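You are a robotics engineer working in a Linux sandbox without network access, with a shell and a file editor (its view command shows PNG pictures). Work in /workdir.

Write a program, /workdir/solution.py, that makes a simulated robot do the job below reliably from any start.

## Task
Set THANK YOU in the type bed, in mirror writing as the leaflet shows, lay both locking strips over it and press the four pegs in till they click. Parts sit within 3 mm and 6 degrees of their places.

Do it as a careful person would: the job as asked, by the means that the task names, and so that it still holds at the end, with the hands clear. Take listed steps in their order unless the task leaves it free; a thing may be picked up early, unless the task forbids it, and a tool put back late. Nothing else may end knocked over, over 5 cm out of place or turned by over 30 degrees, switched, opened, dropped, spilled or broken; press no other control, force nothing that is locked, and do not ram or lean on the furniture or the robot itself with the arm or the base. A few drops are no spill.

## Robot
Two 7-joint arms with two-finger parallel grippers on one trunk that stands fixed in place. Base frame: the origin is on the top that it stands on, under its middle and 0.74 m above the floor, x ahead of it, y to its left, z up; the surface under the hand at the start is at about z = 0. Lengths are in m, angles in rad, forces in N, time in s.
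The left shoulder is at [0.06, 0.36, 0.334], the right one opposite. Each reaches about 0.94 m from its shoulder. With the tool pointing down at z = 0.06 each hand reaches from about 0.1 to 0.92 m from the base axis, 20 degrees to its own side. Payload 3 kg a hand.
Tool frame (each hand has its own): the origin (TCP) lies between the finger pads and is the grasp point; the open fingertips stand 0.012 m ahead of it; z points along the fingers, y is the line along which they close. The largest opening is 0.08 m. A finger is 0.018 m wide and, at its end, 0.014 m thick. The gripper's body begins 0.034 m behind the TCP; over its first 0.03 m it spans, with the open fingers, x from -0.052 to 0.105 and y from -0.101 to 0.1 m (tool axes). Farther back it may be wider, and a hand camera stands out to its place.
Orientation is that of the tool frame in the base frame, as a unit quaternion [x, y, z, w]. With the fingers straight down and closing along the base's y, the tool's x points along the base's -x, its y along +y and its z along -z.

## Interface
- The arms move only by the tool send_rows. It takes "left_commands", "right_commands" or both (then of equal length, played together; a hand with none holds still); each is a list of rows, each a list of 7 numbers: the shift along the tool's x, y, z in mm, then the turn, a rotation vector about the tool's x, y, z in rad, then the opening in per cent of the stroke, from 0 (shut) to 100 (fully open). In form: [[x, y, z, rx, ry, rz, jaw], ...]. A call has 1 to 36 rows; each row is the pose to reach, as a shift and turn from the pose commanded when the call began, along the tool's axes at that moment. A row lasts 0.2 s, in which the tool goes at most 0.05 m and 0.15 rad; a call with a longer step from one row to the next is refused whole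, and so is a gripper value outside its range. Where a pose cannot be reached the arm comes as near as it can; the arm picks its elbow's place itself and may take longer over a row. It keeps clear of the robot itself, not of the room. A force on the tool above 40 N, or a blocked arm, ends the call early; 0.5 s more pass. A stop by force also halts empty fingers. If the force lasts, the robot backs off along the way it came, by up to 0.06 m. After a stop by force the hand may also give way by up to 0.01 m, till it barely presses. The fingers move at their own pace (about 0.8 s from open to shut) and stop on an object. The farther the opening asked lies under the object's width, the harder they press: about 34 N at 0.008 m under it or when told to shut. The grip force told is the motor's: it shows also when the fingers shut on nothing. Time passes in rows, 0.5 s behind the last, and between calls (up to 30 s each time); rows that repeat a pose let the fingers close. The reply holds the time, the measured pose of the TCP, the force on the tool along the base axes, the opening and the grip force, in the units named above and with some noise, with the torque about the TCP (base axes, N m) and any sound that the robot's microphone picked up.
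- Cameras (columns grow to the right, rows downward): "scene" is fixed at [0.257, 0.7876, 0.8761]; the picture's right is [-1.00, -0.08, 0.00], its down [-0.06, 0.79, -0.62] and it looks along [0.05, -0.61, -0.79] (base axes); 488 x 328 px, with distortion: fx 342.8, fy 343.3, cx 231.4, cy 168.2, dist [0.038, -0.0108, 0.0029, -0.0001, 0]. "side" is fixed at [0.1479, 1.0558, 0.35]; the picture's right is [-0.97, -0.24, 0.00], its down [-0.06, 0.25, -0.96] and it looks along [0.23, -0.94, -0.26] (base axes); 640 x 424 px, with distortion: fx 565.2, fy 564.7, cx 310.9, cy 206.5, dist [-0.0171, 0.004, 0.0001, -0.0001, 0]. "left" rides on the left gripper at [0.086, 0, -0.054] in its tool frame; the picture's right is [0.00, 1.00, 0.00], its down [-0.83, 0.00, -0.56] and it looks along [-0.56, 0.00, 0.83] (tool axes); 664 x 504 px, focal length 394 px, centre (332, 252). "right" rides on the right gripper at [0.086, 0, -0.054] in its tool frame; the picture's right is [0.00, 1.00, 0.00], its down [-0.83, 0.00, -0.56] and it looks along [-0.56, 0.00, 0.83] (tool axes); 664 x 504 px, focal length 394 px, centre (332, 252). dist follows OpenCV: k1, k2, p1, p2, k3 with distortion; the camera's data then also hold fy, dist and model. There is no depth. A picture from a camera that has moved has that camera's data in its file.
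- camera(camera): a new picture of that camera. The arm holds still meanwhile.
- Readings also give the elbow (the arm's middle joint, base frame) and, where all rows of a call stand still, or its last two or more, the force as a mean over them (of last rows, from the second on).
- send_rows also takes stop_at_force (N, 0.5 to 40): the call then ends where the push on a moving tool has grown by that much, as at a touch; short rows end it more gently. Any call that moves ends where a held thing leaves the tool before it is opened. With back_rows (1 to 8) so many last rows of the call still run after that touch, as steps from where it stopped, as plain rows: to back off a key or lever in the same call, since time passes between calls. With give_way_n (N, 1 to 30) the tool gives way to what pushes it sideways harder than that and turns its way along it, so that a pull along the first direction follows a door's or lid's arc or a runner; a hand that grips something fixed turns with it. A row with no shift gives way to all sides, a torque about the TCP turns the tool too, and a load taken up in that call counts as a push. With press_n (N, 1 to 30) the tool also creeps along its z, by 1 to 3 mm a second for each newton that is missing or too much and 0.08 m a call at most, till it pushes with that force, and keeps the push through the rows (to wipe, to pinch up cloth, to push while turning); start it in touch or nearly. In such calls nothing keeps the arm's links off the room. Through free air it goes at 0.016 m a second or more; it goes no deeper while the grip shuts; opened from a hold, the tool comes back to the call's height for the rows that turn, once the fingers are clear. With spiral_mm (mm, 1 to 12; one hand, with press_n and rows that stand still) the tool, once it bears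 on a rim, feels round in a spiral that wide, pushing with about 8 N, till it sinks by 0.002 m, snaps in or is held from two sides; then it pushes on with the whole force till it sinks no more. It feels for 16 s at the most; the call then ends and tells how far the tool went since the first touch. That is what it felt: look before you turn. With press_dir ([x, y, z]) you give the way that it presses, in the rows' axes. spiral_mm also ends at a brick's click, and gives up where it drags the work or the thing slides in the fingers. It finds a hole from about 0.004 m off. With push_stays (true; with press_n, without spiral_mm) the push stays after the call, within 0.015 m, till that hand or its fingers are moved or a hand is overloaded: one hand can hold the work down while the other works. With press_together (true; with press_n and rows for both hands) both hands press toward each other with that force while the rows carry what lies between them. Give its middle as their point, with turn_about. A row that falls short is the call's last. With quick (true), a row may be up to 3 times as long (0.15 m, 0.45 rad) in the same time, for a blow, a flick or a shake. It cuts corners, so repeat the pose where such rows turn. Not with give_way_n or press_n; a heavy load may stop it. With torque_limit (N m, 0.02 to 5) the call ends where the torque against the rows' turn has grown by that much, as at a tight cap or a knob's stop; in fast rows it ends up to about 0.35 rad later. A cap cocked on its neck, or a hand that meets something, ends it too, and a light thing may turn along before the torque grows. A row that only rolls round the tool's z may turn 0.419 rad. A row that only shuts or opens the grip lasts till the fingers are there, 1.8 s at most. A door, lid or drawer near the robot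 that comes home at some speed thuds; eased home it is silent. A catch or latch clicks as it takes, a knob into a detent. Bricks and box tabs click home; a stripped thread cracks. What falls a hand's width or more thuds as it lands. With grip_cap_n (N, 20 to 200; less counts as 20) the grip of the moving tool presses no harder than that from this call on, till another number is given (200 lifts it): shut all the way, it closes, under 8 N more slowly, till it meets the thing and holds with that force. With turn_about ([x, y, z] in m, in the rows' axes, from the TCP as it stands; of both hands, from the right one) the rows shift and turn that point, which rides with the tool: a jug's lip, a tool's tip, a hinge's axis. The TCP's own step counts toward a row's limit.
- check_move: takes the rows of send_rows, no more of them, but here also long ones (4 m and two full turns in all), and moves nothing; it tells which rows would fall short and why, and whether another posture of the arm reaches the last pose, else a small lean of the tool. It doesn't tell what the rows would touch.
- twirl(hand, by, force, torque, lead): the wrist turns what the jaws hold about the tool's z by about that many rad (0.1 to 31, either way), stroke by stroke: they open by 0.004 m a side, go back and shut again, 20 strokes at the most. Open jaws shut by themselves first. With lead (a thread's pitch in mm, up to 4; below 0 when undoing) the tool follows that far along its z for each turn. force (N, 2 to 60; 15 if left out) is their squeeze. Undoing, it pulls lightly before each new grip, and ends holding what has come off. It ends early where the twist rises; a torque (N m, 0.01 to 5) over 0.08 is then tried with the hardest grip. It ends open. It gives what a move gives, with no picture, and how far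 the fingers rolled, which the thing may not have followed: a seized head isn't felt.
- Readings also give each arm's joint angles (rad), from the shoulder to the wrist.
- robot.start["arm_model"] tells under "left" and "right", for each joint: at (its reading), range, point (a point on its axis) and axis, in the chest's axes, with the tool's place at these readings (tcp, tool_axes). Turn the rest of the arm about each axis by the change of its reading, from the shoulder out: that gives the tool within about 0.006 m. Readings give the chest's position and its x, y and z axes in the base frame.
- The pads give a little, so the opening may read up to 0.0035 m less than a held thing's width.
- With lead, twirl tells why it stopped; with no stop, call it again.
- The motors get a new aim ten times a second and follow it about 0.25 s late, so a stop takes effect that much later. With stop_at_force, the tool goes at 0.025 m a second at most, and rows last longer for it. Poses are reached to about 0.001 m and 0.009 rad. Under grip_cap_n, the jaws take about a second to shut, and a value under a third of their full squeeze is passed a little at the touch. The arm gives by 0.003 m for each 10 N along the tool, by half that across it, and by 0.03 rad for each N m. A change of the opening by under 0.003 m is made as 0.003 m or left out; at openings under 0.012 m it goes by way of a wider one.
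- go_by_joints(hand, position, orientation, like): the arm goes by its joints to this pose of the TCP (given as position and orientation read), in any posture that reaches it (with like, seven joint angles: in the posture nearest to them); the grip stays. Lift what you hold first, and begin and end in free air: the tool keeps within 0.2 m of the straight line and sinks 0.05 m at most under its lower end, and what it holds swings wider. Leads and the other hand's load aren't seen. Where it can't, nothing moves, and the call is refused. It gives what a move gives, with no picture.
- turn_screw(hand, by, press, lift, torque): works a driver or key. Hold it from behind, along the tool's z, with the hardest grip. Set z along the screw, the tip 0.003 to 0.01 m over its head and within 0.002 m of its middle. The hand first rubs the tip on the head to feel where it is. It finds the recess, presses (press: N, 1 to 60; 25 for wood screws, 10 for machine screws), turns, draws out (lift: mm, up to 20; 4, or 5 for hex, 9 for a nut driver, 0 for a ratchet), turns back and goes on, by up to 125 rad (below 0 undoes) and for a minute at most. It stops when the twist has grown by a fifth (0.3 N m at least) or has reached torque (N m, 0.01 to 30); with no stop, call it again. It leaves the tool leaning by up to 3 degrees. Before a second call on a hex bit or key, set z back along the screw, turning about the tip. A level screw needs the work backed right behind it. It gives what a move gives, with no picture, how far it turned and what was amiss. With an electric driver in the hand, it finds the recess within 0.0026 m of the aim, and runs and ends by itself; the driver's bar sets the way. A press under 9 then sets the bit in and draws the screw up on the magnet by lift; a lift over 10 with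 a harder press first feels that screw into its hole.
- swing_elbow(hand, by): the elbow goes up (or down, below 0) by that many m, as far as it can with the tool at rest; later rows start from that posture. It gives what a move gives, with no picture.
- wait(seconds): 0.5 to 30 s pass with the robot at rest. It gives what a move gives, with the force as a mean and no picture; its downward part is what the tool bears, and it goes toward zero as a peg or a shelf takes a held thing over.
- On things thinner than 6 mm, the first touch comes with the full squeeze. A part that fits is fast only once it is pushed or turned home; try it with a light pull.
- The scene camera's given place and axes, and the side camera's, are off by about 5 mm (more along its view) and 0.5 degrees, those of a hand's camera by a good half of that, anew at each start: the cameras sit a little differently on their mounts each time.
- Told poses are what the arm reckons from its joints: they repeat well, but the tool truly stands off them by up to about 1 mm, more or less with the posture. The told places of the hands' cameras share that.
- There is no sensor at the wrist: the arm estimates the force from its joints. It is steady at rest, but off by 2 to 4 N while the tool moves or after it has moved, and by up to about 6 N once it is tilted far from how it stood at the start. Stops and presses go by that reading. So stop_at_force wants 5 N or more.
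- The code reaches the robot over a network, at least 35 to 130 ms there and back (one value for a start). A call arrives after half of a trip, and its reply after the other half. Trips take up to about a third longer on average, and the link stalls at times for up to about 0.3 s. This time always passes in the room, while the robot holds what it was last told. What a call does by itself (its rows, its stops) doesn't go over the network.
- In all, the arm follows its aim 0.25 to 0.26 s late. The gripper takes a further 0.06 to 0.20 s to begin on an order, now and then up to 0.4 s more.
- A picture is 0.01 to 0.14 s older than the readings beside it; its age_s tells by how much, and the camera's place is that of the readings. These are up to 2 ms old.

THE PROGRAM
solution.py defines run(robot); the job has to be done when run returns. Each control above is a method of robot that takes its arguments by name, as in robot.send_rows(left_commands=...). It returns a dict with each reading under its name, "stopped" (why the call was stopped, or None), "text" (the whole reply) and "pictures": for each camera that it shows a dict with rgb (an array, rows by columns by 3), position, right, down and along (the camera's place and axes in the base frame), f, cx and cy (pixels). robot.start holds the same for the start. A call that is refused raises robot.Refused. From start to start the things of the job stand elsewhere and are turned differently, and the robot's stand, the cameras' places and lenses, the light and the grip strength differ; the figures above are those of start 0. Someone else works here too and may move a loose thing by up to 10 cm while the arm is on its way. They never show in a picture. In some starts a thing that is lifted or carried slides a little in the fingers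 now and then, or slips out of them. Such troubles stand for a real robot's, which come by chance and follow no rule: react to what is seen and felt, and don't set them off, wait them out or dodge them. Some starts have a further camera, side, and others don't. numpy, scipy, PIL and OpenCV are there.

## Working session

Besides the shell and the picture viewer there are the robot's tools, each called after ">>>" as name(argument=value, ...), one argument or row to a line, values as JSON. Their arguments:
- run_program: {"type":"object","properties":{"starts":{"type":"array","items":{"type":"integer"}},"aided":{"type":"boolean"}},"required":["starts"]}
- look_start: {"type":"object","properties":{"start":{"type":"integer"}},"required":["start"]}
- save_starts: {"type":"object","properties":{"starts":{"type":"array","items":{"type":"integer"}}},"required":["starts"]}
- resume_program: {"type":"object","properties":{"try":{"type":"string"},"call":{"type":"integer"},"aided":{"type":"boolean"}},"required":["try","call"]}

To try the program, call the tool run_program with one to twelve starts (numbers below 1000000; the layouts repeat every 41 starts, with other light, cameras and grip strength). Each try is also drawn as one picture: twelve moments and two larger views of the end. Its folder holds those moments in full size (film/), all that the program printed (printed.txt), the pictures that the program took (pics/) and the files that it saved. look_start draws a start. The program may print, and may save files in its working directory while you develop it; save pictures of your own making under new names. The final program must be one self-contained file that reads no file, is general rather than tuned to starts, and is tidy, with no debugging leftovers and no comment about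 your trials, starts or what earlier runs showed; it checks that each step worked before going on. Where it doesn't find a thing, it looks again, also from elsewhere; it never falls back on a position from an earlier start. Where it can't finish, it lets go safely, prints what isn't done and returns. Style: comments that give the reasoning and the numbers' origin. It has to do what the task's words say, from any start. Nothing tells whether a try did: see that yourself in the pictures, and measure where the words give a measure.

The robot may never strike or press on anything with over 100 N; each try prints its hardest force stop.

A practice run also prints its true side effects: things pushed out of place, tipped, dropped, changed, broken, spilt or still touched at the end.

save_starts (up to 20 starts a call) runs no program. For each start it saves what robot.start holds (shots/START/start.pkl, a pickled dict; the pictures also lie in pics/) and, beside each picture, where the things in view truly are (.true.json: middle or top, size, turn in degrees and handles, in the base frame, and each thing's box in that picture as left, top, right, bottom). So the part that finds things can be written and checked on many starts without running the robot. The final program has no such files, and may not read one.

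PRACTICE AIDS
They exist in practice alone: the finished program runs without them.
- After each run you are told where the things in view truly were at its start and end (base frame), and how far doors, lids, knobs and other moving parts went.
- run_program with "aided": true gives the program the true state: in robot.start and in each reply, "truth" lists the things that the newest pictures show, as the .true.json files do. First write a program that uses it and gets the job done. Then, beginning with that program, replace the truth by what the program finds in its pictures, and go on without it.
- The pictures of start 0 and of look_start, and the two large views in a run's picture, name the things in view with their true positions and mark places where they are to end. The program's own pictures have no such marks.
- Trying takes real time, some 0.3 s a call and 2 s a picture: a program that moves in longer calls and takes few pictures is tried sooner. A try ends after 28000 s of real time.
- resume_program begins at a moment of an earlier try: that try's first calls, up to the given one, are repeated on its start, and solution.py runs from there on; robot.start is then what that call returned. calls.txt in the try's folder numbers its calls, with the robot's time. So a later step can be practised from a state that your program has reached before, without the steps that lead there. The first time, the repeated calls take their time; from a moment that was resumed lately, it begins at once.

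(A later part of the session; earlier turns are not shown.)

```bash
cd /workdir; ls; ls src dev; wc -l src/*.py; cat src/p1_geometry.py
```

```text
dev
pics
runs
shots
solution.py
src
start0
summ.py
dev:
ba.py
ba2.py
base0.py
beds.pkl
beds.py
build.py
cal7.npy
elb.py
feas.py
lg.sh
lib.py
m1.py
m2.py
mont.py
plot.py
pr.py
pr2.py
resume.py
sum.py
t1.py
t2.py
t3.py
t4.py
t5.py
t6.py
t7.py
t8.py
t9.py
tail_collect.py
tail_log.py
tail_probe.py
tail_save.py
tail_x.py
truth.py
util.py

src:
p1_geometry.py
p2_arm.py
p3_vision.py
p4_plan.py
p5_job.py
  346 src/p1_geometry.py
  388 src/p2_arm.py
  597 src/p3_vision.py
  211 src/p4_plan.py
  448 src/p5_job.py
 1990 total
"""Set THANK YOU in the type bed, lay both locking strips over it and peg them down.

Outline:
  1. The hand cameras look over the table and find the bed, the leaflet and the parts.
     Each camera's mount is then calibrated on the bed's pockets.
  2. The blocks, the strips and the pegs go in, in the leaflet's order. Every part is
     measured just before it is gripped, again in the fingers together with its place, and
     once more after it is let go.
  3. A part that no arm can take straight to its place is first put down in a free spot.
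  4. The pegs lie on their sides: one hand holds the shank and the other takes the head.

Lengths are in m unless multiplied by MM. Sizes of the parts, the hand and the stand were
measured in calibrated hand-camera pictures, to about 0.2 mm for the parts and 3 mm for the rest.
"""
import itertools
from collections import namedtuple
from contextlib import suppress
from functools import cache, cached_property

import cv2
import numpy as np
from scipy.ndimage import gaussian_filter1d
from scipy.optimize import least_squares
from scipy.spatial.distance import cdist
from scipy.spatial.transform import Rotation

MM = 1e-3
DEG = np.pi / 180
SIDES = ("left", "right")


class Setback(Exception):
    """A step did not work out. The job looks at the table again and tries anew."""


class Unreachable(Setback):
    """No hand can take a part where it lies."""


class Lost(Setback):
    """A part is not where it should be; it was last known to be at `place`."""

    def __init__(self, part, place, reason):
        super().__init__(f"{part} {reason}")
        self.part, self.place = part, place


# ---------------------------------------------------------------- poses (4 x 4 matrices)

def shift(x=0.0, y=0.0, z=0.0):
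    pose = np.eye(4)
    pose[:3, 3] = x, y, z
    return pose


def turn(axis, angle):
    i, j = {"x": (1, 2), "y": (2, 0), "z": (0, 1)}[axis]
    pose = np.eye(4)
    pose[i, i] = pose[j, j] = np.cos(angle)
    pose[j, i], pose[i, j] = np.sin(angle), -np.sin(angle)
    return pose


def from_twist(twist):
    """Pose from a shift and a rotation vector."""
    pose = shift(*twist[:3])
    pose[:3, :3] = cv2.Rodrigues(np.array(twist[3:6], float))[0]
    return pose


def to_twist(pose):
    return np.r_[pose[:3, 3], Rotation.from_matrix(pose[:3, :3]).as_rotvec()]


def inverse(pose):
    result = np.eye(4)
    result[:3, :3] = pose[:3, :3].T
    result[:3, 3] = -pose[:3, :3].T @ pose[:3, 3]
    return result


def apply(pose, points):
    return np.asarray(points, float) @ pose[:3, :3].T + pose[:3, 3]


def apart(a, b):
    """Distance and angle between two poses."""
    twist = to_twist(inverse(a) @ b)
    return np.linalg.norm(twist[:3]), np.linalg.norm(twist[3:])


def wrap(angle):
    return (angle + np.pi) % (2 * np.pi) - np.pi


def flat(x, y, yaw=0.0, z=0.0):
    return shift(x, y, z) @ turn("z", yaw)


def heading(pose):
    return np.arctan2(pose[1, 0], pose[0, 0])


def tool_pose(position, yaw=0.0, pitch=0.0, roll=0.0):
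    """Fingers down. At yaw 0 the camera is on the robot's side; a positive pitch raises it."""
    return (shift(*position) @ turn("z", yaw) @ turn("x", roll) @ turn("y", pitch)
            @ np.diag([-1.0, 1.0, -1.0, 1.0]))


def tool_angles(pose):
    """Yaw, pitch and roll as tool_pose takes them."""
    yaw, roll, pitch = Rotation.from_matrix(pose[:3, :3] * [-1, 1, -1]).as_euler("ZXY")
    return yaw, pitch, roll


def between(a, b, step=0.03, turn_step=0.12):
    """Poses along the straight way from a (left out) to b."""
    twist = to_twist(inverse(a) @ b)
    count = max(np.linalg.norm(twist[:3]) / step, np.linalg.norm(twist[3:]) / turn_step, 1)
    count = int(np.ceil(count))
    return [a @ from_twist(twist * k / count) for k in range(1, count + 1)]


# ---------------------------------------------------------------- the things of the job
# Bed frame: origin on the table under its middle, x along the rows to the reader's right,
# y toward the long row. Blocks and strips: origin in the middle of the underside, a block's
# y is its letter's "up". Pegs: origin under the head, z toward the head's top.

BED_SIZE = (220 * MM, 124 * MM)
BED_TOP = 22 * MM
POCKET_SIZE = (25 * MM, 29 * MM)
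POCKET_DEPTH = 10 * MM
PITCH = 30 * MM
ROW_Y = {"long": 29 * MM, "short": -29 * MM}
SOCKET_TOP = BED_TOP + 4 * MM
SOCKET_RADII = (4.6 * MM, 9.85 * MM)
# The leaflet's view from above, left to right: both words run backwards.
ROW_TEXT = {"long": "KNAHT", "short": "UOY"}
HOLE_X = {"long": 90 * MM, "short": 60 * MM}

FOOT = (24 * MM, 28 * MM, 14 * MM)
BODY = (20 * MM, 24 * MM, 35 * MM)
BLOCK_TOP = 38 * MM
LETTER_TOP = BED_TOP - POCKET_DEPTH + BLOCK_TOP
STRIP_LENGTH = {"long": 204 * MM, "short": 144 * MM}
STRIP_WIDTH, STRIP_THICK = 38 * MM, 8 * MM
WINDOW = (21.5 * MM, 25.5 * MM)
HEAD_RADIUS, SHANK_RADIUS, PEG_HALF = 9 * MM, 4 * MM, 12 * MM
RACK_SIZE = (170 * MM, 30 * MM, 20 * MM)
LEAFLET_WIDTH, LEAFLET_HEIGHT, LEAFLET_LEAN = 0.42, 0.265, 28 * DEG


def pocket_places(row):
    count = len(ROW_TEXT[row])
    return [((k - (count - 1) / 2) * PITCH, ROW_Y[row]) for k in range(count)]


LETTER_PLACE = {letter: shift(x, y, BED_TOP - POCKET_DEPTH) for row in ROW_TEXT
                for letter, (x, y) in zip(ROW_TEXT[row], pocket_places(row))}
STRIP_PLACE = {row: shift(0, y, SOCKET_TOP) for row, y in ROW_Y.items()}
PEG_PLACES = [STRIP_PLACE[row] @ shift(end * HOLE_X[row], 0, STRIP_THICK)
              for row in ROW_Y for end in (-1, 1)]

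# A solid is a box with the given half sizes, grown all round by `pad`.
Solid = namedtuple("Solid", "pose half pad")


def solid(pose, size, low=0.0, pad=0.0):
    """A box that stands on the frame's plane z = low and ends at z = size[2]."""
    half = np.array([size[0], size[1], size[2] - low]) / 2
    return Solid(pose @ shift(z=low + half[2]), half, pad)


def slab(size, heights, x=0.0, y=0.0):
    """The corners of a box."""
    return np.array([(x + i * size[0] / 2, y + j * size[1] / 2, z)
                     for i in (-1, 1) for j in (-1, 1) for z in heights])


def disc(radius, heights, x=0.0, y=0.0, corners=32):
    """Points on the rims of a cylinder."""
    return np.array([(x + radius * np.cos(a), y + radius * np.sin(a), z)
                     for a in np.arange(corners) * 2 * np.pi / corners for z in heights])


class Part:
    """A loose thing: a letter block (named by its letter), a strip ("long", "short") or a peg."""

    def __init__(self, name, pose, seen_from=np.inf):
        self.name = name
        self.kind = "peg" if name == "peg" else "strip" if name in ROW_Y else "block"
        self.pose = pose
        self.seen_from = seen_from   # the camera's distance when the pose was taken
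        self.placed = False
        self.troubles = 0            # how often no hand got at it

    def __str__(self):
        return {"peg": "a peg", "strip": f"the {self.name} strip"}.get(self.kind, f"block {self.name}")

    def on_table(self):
        """Whether it rests on the table the way the parts are laid out."""
        upright, height = self.pose[2, 2:]
        if self.kind == "peg":
            return abs(upright) < 0.08 and abs(height - HEAD_RADIUS) < 3 * MM
        return upright > 0.997 and abs(height) < 3 * MM

    def solids(self, pose=None, pad=0.0):
        pose = self.pose if pose is None else pose
        if self.kind == "block":
            return [solid(pose, FOOT, pad=pad), solid(pose, (*BODY[:2], BLOCK_TOP), pad=pad)]
        if self.kind == "strip":
            return [solid(pose, (STRIP_LENGTH[self.name], STRIP_WIDTH, STRIP_THICK), pad=pad)]
        return [solid(pose, (2 * HEAD_RADIUS, 2 * HEAD_RADIUS, PEG_HALF), pad=pad),
                solid(pose, (2 * SHANK_RADIUS, 2 * SHANK_RADIUS, 0), -PEG_HALF, pad)]

    def points(self):
        """Points along the part's edges, in its own frame, to test it against other things."""
        if self.kind == "peg":
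            return np.vstack([disc(HEAD_RADIUS, (0, PEG_HALF), corners=8),
                              disc(SHANK_RADIUS, [-PEG_HALF], corners=8)])
        points = []
        for box in self.solids(np.eye(4)):
            steps = [np.linspace(-h, h, int(h / (12 * MM)) + 2) for h in box.half]
            points += list(apply(box.pose, list(itertools.product(*steps))))
        return np.array(points)


# ---------------------------------------------------------------- the hand and the stand

FINGER_TIP = 12 * MM
CAMERA_IN_TOOL = np.array([[0, -0.8263, -0.5633, 0.086], [1, 0, 0, 0],
                           [0, -0.5633, 0.8263, -0.054], [0, 0, 0, 1]])
LOOK_DOWN = np.arctan2(0.5633, 0.8263)  # the pitch at which the camera looks straight down


def grid_spheres(xs, ys, zs, radius):
    return [(x, y, z, radius) for x in xs for y in ys for z in zs]


# Spheres (x, y, z, radius; mm, tool axes) that fill the hand. A finger's y counts from its pad.
FINGER_SPHERES = MM * np.array(
    grid_spheres((-6, 0, 6), (3, 11.5), (9, -2), 3) + grid_spheres((-4, 4), (13,), (-11,), 6)
    + grid_spheres((-4, 4), (19,), (-22,), 8))
HAND_SPHERES = MM * np.array(
    grid_spheres((-11, 11), range(-92, 93, 23), (-44,), 10)          # underside of the body
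    + grid_spheres((0,), range(-80, 81, 32), (-66, -100), 23)        # body
    + grid_spheres((-47,), (-14, 0, 14), (-50, -78), 6)              # box on the back
    + [(93, 0, -66, 20), (68, 0, -76, 9), (46, 0, -85, 9)]           # camera and its stalk
    + grid_spheres((0,), (0,), (-135, -175, -215, -255), 48)         # wrist
    + [(45, -45, -135, 28)])                                         # handle on the wrist


def hand_spheres(opening):
    finger = FINGER_SPHERES + [0, opening / 2, 0, 0]
    return np.vstack([finger, finger * [1, -1, 1, 1], HAND_SPHERES])


def stand_solids(shoulders):
    """The mast at the origin (foot, bracket, slanting pole) and the two arms' pedestals.
    The robot will not let a hand within 0.1 m of a pedestal's axis."""
    pad = 5 * MM
    solids = [Solid(shift(z=0.01), np.array([0.01, 0.01, 0.035]), 0.04 + pad),
              solid(shift(-0.015), (0.17, 0.054, 0.109), 0.087, pad),
              Solid(shift(z=0.1) @ turn("y", -0.23) @ shift(z=0.4), np.array([0, 0, 0.4]), 0.025)]
    for x, y, z in shoulders:
        solids += [Solid(shift(x, y, z / 2), np.array([0, 0, z / 2]), 0.097 + pad),
                   Solid(shift(x, y, z), np.zeros(3), 0.105 + pad),
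                   solid(shift(x - 0.07, y), (0.17, 0.19, 0.02), pad=pad),
                   solid(shift(x - 0.07, y), (0.15, 0.14, 0.09), pad=pad)]
    return solids


def leaflet_solids(leaflet):
    """The leaning board and the wall. The frame lies under the middle of the board's front
    edge, with y toward the wall, which is 0.21 m behind that edge and bears a pin board
    and, from 0.85 m up, a shelf."""
    length = LEAFLET_HEIGHT / np.cos(LEAFLET_LEAN)
    board = leaflet @ turn("x", -LEAFLET_LEAN) @ shift(y=0.005)
    return [solid(board, (LEAFLET_WIDTH, 0.01, length), pad=7 * MM),
            solid(leaflet @ shift(y=0.13), (LEAFLET_WIDTH, 0.1, 0.14), pad=7 * MM),
            solid(leaflet @ shift(y=0.1), (LEAFLET_WIDTH, 0.2, 0.004), pad=3 * MM),
            solid(leaflet @ shift(y=0.68), (4.0, 1.0, 2.0), -1.0),
            solid(leaflet @ shift(y=0.45), (4.0, 1.0, 2.0), 0.84)]


class Obstacles:
    """Solids and spheres, stacked for quick distance tests."""

    def __init__(self, solids, spheres=None):
        frames = np.array([inverse(s.pose) for s in solids])
        self.axes = frames[:, :3, :3].transpose(0, 2, 1)
        self.offsets = frames[:, None, :3, 3]
        self.halves = np.array([s.half for s in solids])[:, None]
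        self.pads = np.array([s.pad for s in solids])[:, None]
        self.spheres = spheres

    def gap(self, spheres):
        """Least distance from any of these spheres; negative where they overlap."""
        beyond = np.abs(spheres[:, :3] @ self.axes + self.offsets) - self.halves
        outside = np.sqrt((np.maximum(beyond, 0) ** 2).sum(2)) + np.minimum(beyond.max(2), 0)
        gap = (outside - self.pads - spheres[:, 3]).min()
        return gap if self.spheres is None else min(gap, sphere_gap(spheres, self.spheres))


def sphere_gap(a, b):
    return (cdist(a[:, :3], b[:, :3]) - a[:, 3:] - b[:, 3]).min()


def moved_spheres(pose, spheres):
    return np.c_[apply(pose, spheres[:, :3]), spheres[:, 3]]


def as_spheres(points, radius=0.0):
    return np.c_[points, np.full(len(points), radius)]


class Table:
    """What is known of the work place."""

    def __init__(self, stand):
        self.stand = stand
        self.bed = self.leaflet = self.rack = None
        self.parts = []

    def part_at(self, name, place):
        """The part that has been set at this place of the bed, if any."""
        return next((part for part in self.parts if part.placed and part.name == name
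                     and apart(part.pose, self.bed @ place)[0] < 0.01), None)

    def tall_solids(self):
        return self.stand + ([] if self.leaflet is None else leaflet_solids(self.leaflet))

    def solids(self, without=()):
        solids = self.tall_solids()
        if self.bed is not None:
            solids.append(solid(self.bed, (*BED_SIZE, BED_TOP)))
            solids += [solid(self.bed @ shift(*place[:2, 3]), (0.02, 0.02, SOCKET_TOP))
                       for place in PEG_PLACES]
            # Ink tins and a carton are kept along the wall, on both sides of the leaflet.
            solids += [solid(self.bed @ shift(x, 0.45), (0.6, 0.3, 0.08)) for x in (-0.75, 0.75)]
        if self.rack is not None:
            solids.append(solid(self.rack, RACK_SIZE, pad=MM))
        for part in self.parts:
            if part not in without:
                solids += part.solids()
        return solids
```

```bash
cd /workdir; cat src/p2_arm.py
```

```text
# ---------------------------------------------------------------- one arm

class Kinematics:
    """An arm's joints, from the robot's own arm model.

    The robot follows rows with the least joint motion, so the same rule predicts its posture.
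    """

    # Kept from the joints' ends, in rad; the elbow is close to its end in all near work.
    MARGIN = np.array([0.1, 0.1, 0.1, 0.03, 0.1, 0.1, 0.08])

    def __init__(self, model, chest):
        self.zero = np.array(model["at"])
        self.low, self.high = np.array(model["range"]).T + [self.MARGIN, -self.MARGIN]
        self.points = apply(chest, model["point"])
        self.axes = np.array(model["axis"]) @ chest[:3, :3].T
        self.axes /= np.linalg.norm(self.axes, axis=1, keepdims=True)
        self.cross = np.array([np.cross(np.eye(3), axis) for axis in self.axes])
        self.tool = shift(*model["tcp"])
        self.tool[:3, :3] = Rotation.from_matrix(np.array(model["tool_axes"]).T).as_matrix()
        self.tool = chest @ self.tool
        self.shoulder = self.points[0]
        # The left arm's readings count the other way round the upright axes.
        self.sense = np.sign(self.axes[0, 2])

    def forward(self, joints):
        """The tool's pose, and a point and the direction of each joint's axis."""
        change = (joints - self.zero)[:, None, None]
        links = np.tile(np.eye(4), (8, 1, 1))
        links[1:, :3, :3] += (np.sin(change) * self.cross
                              + (1 - np.cos(change)) * (self.cross @ self.cross))
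        links[1:, :3, 3] = self.points - (links[1:, :3, :3] @ self.points[..., None])[..., 0]
        for k in range(2, 8):
            links[k] = links[k - 1] @ links[k]
        points = (links[:7, :3, :3] @ self.points[..., None])[..., 0] + links[:7, :3, 3]
        axes = (links[:7, :3, :3] @ self.axes[..., None])[..., 0]
        return links[7] @ self.tool, points, axes

    def step_to(self, joints, goal):
        """Joints for a nearby pose, or None."""
        for _ in range(8):
            pose, points, axes = self.forward(joints)
            error = np.concatenate([goal[:3, 3] - pose[:3, 3],
                                    cv2.Rodrigues(goal[:3, :3] @ pose[:3, :3].T)[0][:, 0]])
            if np.abs(error).max() < 5e-4:
                return joints
            jacobian = np.vstack([np.cross(axes, pose[:3, 3] - points).T, axes.T])
            step = jacobian.T @ np.linalg.solve(jacobian @ jacobian.T + 1e-4 * np.eye(6), error)
            joints = joints + step / max(1.0, np.abs(step).max() / 0.5)
        return None

    def allowed(self, joints, slack=0.0):
        # Under 0.75 rad at the elbow the arm is nearly stretched and no longer exact.
        return (joints is not None and joints[3] > 0.75
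                and (joints > self.low - slack).all() and (joints < self.high + slack).all())

    def polar(self, pose, joints=None):
        """Bearing, radius and height from the shoulder, twist against the bearing, pitch, roll.
        The twist is counted as the last joint has it, so moving in these terms never winds
        the wrist past its end."""
        x, y = pose[:2, 3] - self.shoulder[:2]
        bearing = np.arctan2(y, x)
        yaw, pitch, roll = tool_angles(pose)
        wrist = (self.low[6] + self.high[6]) / 2 if joints is None else joints[6]
        twist = wrap(yaw - bearing + self.sense * wrist) - self.sense * wrist
        return np.array([bearing, np.hypot(x, y), pose[2, 3], twist, pitch, roll])

    def from_polar(self, polar):
        bearing, radius, height, twist, pitch, roll = polar
        x, y = self.shoulder[:2] + radius * np.array([np.cos(bearing), np.sin(bearing)])
        return tool_pose((x, y, height), bearing + twist, pitch, roll)

    def sweep(self, a, b, coarse=1.0):
        """Poses from polar place a (left out) to b, each within one row of the last."""
        change = b - a
        length = np.linalg.norm([change[0] * max(a[1], b[1]), change[1], change[2]])
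        angle = np.linalg.norm([change[0] + change[3], change[4]]) + abs(change[5])
        count = int(np.ceil(max(length / 0.035 / coarse, angle / 0.13 / coarse, 1)))
        return [self.from_polar(a + change * k / count) for k in range(1, count + 1)]

    def posture(self, goal):
        """Joints for this pose with the elbow upright, or None."""
        end = self.polar(goal)
        # A half-bent arm at the goal's bearing and twist is near every working posture.
        joints = np.array([self.sense * end[0], 0, 0, 2.3, 0, 0.84, -self.sense * end[3]])
        for pose in self.sweep(self.polar(self.forward(joints)[0], joints), end, coarse=3):
            joints = self.step_to(joints, pose)
            if joints is None:
                return None
        return joints if self.allowed(joints) else None

    def link_spheres(self, joints):
        """Spheres round the shoulder and upper arm (the first 5), the elbow and the forearm."""
        _, points, axes = self.forward(joints)
        shoulder, upper, elbow, wrist = points[1], points[2], points[3], points[5]
        centres = [shoulder + s * axes[1] for s in (-0.07, 0.07)]
        centres += [shoulder + s * (upper - shoulder) for s in (0.25, 0.5, 0.75)]
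        centres += [elbow + s * axes[3] for s in (-0.06, 0.06)]
        centres += [wrist - s * self.sense * axes[4] for s in (0.1, 0.2, 0.3)]
        centres += [wrist + s * axes[5] for s in (-0.03, 0.03, 0.075)]
        return as_spheres(centres, 0.06)


ARM_GAP = 0.04       # kept between the two arms; the robot itself stops them at about 0.02 m


class Arm:
    """Plans and commands the moves of one arm, and keeps track of what it holds."""

    def __init__(self, job, side):
        self.job, self.side = job, side
        start = job.robot.start
        chest = shift(*start["chest position"])
        chest[:3, :3] = np.array(start["chest axes"]).T
        self.model = Kinematics(start["arm_model"][side], chest)
        self.outward = 1 if side == "left" else -1   # the sign of y on its own side
        self.opening = self.width                    # as last asked for
        self.mount = np.eye(4)   # the camera's true place, seen from its told place
        self.bed = None          # the bed's pose as this arm reckons it
        self.held = None         # the part in the fingers
        self.grasp = None        # how it was taken
        self.in_hand = None      # and its pose in the tool frame
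        self.failed = []         # tool poses that did not work in the present step

    def read(self, name):
        return np.array(self.job.reply[f"{self.side}_{name}"], float)

    @property
    def other(self):
        return next(arm for arm in self.job.arms if arm is not self)

    @property
    def pose(self):
        pose = shift(*self.read("position"))
        pose[:3, :3] = Rotation.from_quat(self.read("orientation")).as_matrix()
        return pose

    @property
    def joints(self):
        return self.read("joint angles")

    @property
    def width(self):
        return float(self.read("grip_width"))

    def has_failed(self, tool):
        return any(np.linalg.norm(tool[:3, 3] - pose[:3, 3]) < 0.01 and apart(tool, pose)[1] < 0.1
                   for pose in self.failed)

    # -- commands

    def rows(self, poses):
        """Rows count from the measured pose, so each call makes up for the lag of the last."""
        origin, jaw = inverse(self.pose), float(np.clip(self.opening / 0.08 * 100, 0, 100))
        rows, last = [], np.zeros(3)
        for pose in poses:
            place, spin = np.split(to_twist(origin @ pose), 2)
            if np.linalg.norm(spin - last) > np.pi:   # past half a turn the vector flips
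                spin *= 1 - 2 * np.pi / np.linalg.norm(spin)
            rows.append([*(place / MM).tolist(), *spin.tolist(), jaw])
            last = spin
        return {f"{self.side}_commands": rows}

    def allows(self, poses):
        """Ask the robot whether it would get through these poses."""
        picked = poses[::-int(np.ceil(len(poses) / 36))][::-1]
        try:
            answer = self.job.robot.check_move(**self.rows(picked))
        except self.job.robot.Refused:
            return False
        return f"{self.side} hand would fall short" not in answer

    def send(self, poses, **options):
        """Run through these poses, one a row. Returns why the arm stopped early, or None."""
        # 20 rows turn less than half a turn, so their rotation vectors do not flip.
        for first in range(0, len(poses), 20):
            batch = poses[first:first + 20]
            lead_in = between(self.pose, batch[0], 0.045, 0.145)[:-1]
            if len(lead_in) > 1:
                return "it fell short"
            stopped = self.job.call("send_rows", **self.rows(lead_in + batch), **options)["stopped"]
            if self.held and not self.holds(self.grasp):
                part, self.held, place = self.held, None, self.pose[:3, 3]
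                self.move(shift(z=0.04) @ self.pose)   # it may have come to rest close by
                raise Lost(part, place, f"slipped out of the {self.side} hand")
            if stopped:
                return stopped
        return None

    def move(self, goal, step=0.03, **options):
        """Straight to the goal, and one row more to settle."""
        return self.send(between(self.pose, goal, step) + [goal], **options)

    def settle(self, goal):
        """Friction in the joints leaves up to 1 mm; nudging halves that."""
        for _ in range(3):
            distance, angle = apart(self.pose, goal)
            if distance < 0.35 * MM and angle < 0.006:
                break
            self.move(goal)

    def set_jaw(self, opening):
        self.opening = opening
        self.send([self.pose] * 2)

    def holds(self, grasp):
        """The pads give, so the opening reads up to 3.5 mm under the part's width.
        In a skew grasp the part may turn to a narrower side."""
        least = 3 * MM if grasp.hold == "skew" else grasp.width - 4 * MM
        return least < self.width < grasp.width + 3 * MM

    def grip(self, part, grasp, in_hand):
        """Shut the jaws; returns whether they stopped at the part's width."""
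        opening = self.opening
        self.set_jaw(0.0)
        if not self.holds(grasp):
            self.set_jaw(opening)
            return False
        # The pads have turned the part square to them and pushed it to the middle.
        x, _, z, _, swivel, _ = to_twist(in_hand @ grasp.tool)
        self.in_hand = shift(x, 0, z) @ turn("y", swivel) @ inverse(grasp.tool)
        self.held, self.grasp = part, grasp
        return True

    def release(self, opening=None):
        self.held = None
        self.set_jaw(opening or self.grasp.opening)

    def look(self):
        picture = self.job.robot.camera(camera=self.side)["pictures"][self.side]
        return View(picture, self)

    # -- clearance

    def fingers(self):
        """The fingers as convex pieces in the base frame."""
        pad = slab((18 * MM, 15 * MM), (-5 * MM, FINGER_TIP), 0, 7 * MM)
        stem = np.vstack([slab((19 * MM, 13 * MM), [-3 * MM], 0, 9 * MM),
                          slab((24 * MM, 20 * MM), [-36 * MM], 0, 19 * MM)])
        return [apply(self.pose, (piece + [0, self.width / 2, 0]) * [1, sign, 1])
                for piece in (pad, stem) for sign in (-1, 1)]

    def hand(self):
        """Spheres of the hand and its load, in the tool frame."""
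        spheres = hand_spheres(self.width)
        if self.held is None:
            return spheres
        return np.vstack([spheres, as_spheres(apply(self.in_hand, self.held.points()))])

    def spheres(self, pose=None, joints=None):
        """The whole arm, as it stands or as it would stand."""
        if pose is None:
            pose, joints = self.pose, self.joints
        return np.vstack([self.model.link_spheres(joints), moved_spheres(pose, self.hand())])

    def gap(self, obstacles, hand, pose, joints):
        """Clearance of hand and arm from the obstacles, and of the hand from its own arm."""
        links, hand = self.model.link_spheres(joints), moved_spheres(pose, hand)
        return min(obstacles.gap(np.vstack([hand, links[4:]])), sphere_gap(hand, links[:5]))

    def travel_obstacles(self, spheres=None):
        # Unseen or moved parts are allowed for by a slab over the whole table, a block high.
        slab = solid(np.eye(4), (4.0, 4.0, BLOCK_TOP), -1.0)
        return Obstacles(self.job.table.solids(without=[self.held, self.other.held]) + [slab],
                         spheres)

    # -- routes

    def routes(self, goal, obstacles):
        """Free ways to the goal, each a list of poses and joints."""
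        model, hand = self.model, self.hand()
        final = model.posture(goal)
        if final is None:
            return iter(())
        ends = [(pose[:3, 3], self.gap(obstacles, hand, pose, joints))
                for pose, joints in ((self.pose, self.joints), (goal, final))]

        def needed(pose):
            # Ends that are tight by themselves are left and reached at a widening gap.
            return min(12 * MM, *(gap - 1.5 * MM + 0.08 * np.linalg.norm(pose[:3, 3] - place)
                                  for place, gap in ends))

        def trace(places):
            joints, way = self.joints, []
            for a, b in zip(places, places[1:]):
                for pose in model.sweep(a, b):
                    joints = model.step_to(joints, pose)
                    if (not model.allowed(joints, slack=0.8 * model.MARGIN)
                            or self.gap(obstacles, hand, pose, joints) < needed(pose)):
                        return None
                    way.append((pose, joints))
            return way

        start, end = model.polar(self.pose, self.joints), model.polar(goal)
        return filter(None, (trace([start, *stops, end]) for stops in detours(start, end)))

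    def travel(self, goal, then=(), keep_free=None, make_room=True):
        """Go to a pose in free air, if the poses after it (`then`) are in reach too. The other
        arm first makes room, also round the spheres of keep_free."""
        self.right_elbow()
        way = next(self.routes(goal, self.travel_obstacles()), None)
        if way and make_room:
            swept = [self.spheres(*stop) for stop in way[::-2]]
            swept += [self.spheres(pose, joints) for pose in then
                      if (joints := self.model.posture(pose)) is not None]
            swept = np.vstack(swept + ([] if keep_free is None else [keep_free]))
            if sphere_gap(swept, self.other.spheres()) < ARM_GAP:
                self.other.park(swept)
        if not way or not self.pass_other(goal, then):
            self.failed += [goal, *then]
            raise Setback(f"the {self.side} hand has no free way to {goal[:3, 3].round(2)}")

    def pass_other(self, goal, then=()):
        """Take a way that leads past the other arm and that the robot agrees to, if there is one."""
        obstacles = self.travel_obstacles(self.other.spheres() + [0, 0, 0, 5 * MM])
        for way in itertools.islice(self.routes(goal, obstacles), 4):
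            poses = [pose for pose, _ in way]
            if self.allows(poses + list(then)):
                self.follow(poses)
                return True
        return False

    def follow(self, poses):
        stopped = self.send(poses + poses[-1:])
        distance, angle = apart(self.pose, poses[-1])
        if stopped or distance > 6 * MM or angle > 0.04:
            self.failed.append(poses[-1])
            raise Setback(f"the {self.side} hand did not get there: {stopped or 'it fell short'}")

    def park(self, keep_free=None):
        """Fold the arm up near its own shoulder, as clear of the given spheres as it can be."""
        present = self.other.spheres()
        keep_free = present if keep_free is None else np.vstack([keep_free, present])
        obstacles, hand, choices = self.travel_obstacles(), self.hand(), []
        places = itertools.product(((0.33, 0.42), (0.33, 0.25)), (35, 0, 70, -30, 100, -55, 125))
        for (radius, height), bearing in places:
            goal = self.model.from_polar([self.outward * bearing * DEG, radius, height, 0, 0, 0])
            joints = self.model.posture(goal)
            if joints is not None and self.gap(obstacles, hand, goal, joints) > 0.025:
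                room = sphere_gap(self.spheres(goal, joints), keep_free)
                choices.append((min(round(room, 2), 2 * ARM_GAP), goal))
        self.right_elbow()
        for _, goal in sorted(choices, key=lambda choice: -choice[0]):
            if apart(self.pose, goal)[0] < 0.01 or self.pass_other(goal):
                return

    def right_elbow(self):
        """Moving to and fro swings the elbow sideways bit by bit; plans take it as upright."""
        pose, joints = self.pose, self.joints
        upright = self.model.posture(pose)
        if upright is None or pose[2, 3] < 0.07:
            return
        elbows = [self.model.forward(q)[1][3] for q in (joints, upright)]
        if np.linalg.norm(elbows[0] - elbows[1]) < 0.05:
            return
        obstacles, hand = self.travel_obstacles(self.other.spheres()), self.hand()
        on_the_way = np.linspace(joints, upright, 9)
        if all(self.gap(obstacles, hand, self.model.forward(q)[0], q) > 0.02 for q in on_the_way):
            with suppress(Setback):   # if the robot finds no way, the elbow stays as it is
                self.job.call("go_by_joints", hand=self.side, like=upright.tolist(),
                              position=self.read("position").tolist(),
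                              orientation=self.read("orientation").tolist())


def detours(start, end):
    """Lists of polar places to pass on the way, the plainest first."""
    def at(place, height, radius=None):
        if radius is None:
            return np.r_[place[:2], height, place[3:]]
        return np.array([place[0], radius, height, place[3], 0.0, 0.0])

    yield []
    top = max(start[2], end[2])
    for height in (top, top + 0.05, top + 0.13, top + 0.25):
        yield [at(start, height), at(end, height)]
    for radius, height in ((0.4, 0.18), (0.35, 0.34), (0.5, 0.2), (0.45, 0.38), (0.32, 0.55)):
        middle = [at(start, height, radius), at(end, height, radius)]
        yield middle
        yield [at(start, start[2] + 0.06), *middle, at(end, end[2] + 0.06)]
    # Last, random places round the straight way; the seed only makes a plan repeatable.
    random = np.random.default_rng(0)
    spread = np.array([0.25, 0.08, 0.12, 0.4, 0.2, 0.1])
    for _ in range(120):
        shares = np.sort(random.random(2))
        yield [start + share * (end - start) + spread * random.normal(size=6) + [0, 0, 0.1, 0, 0, 0]
               for share in shares]
```

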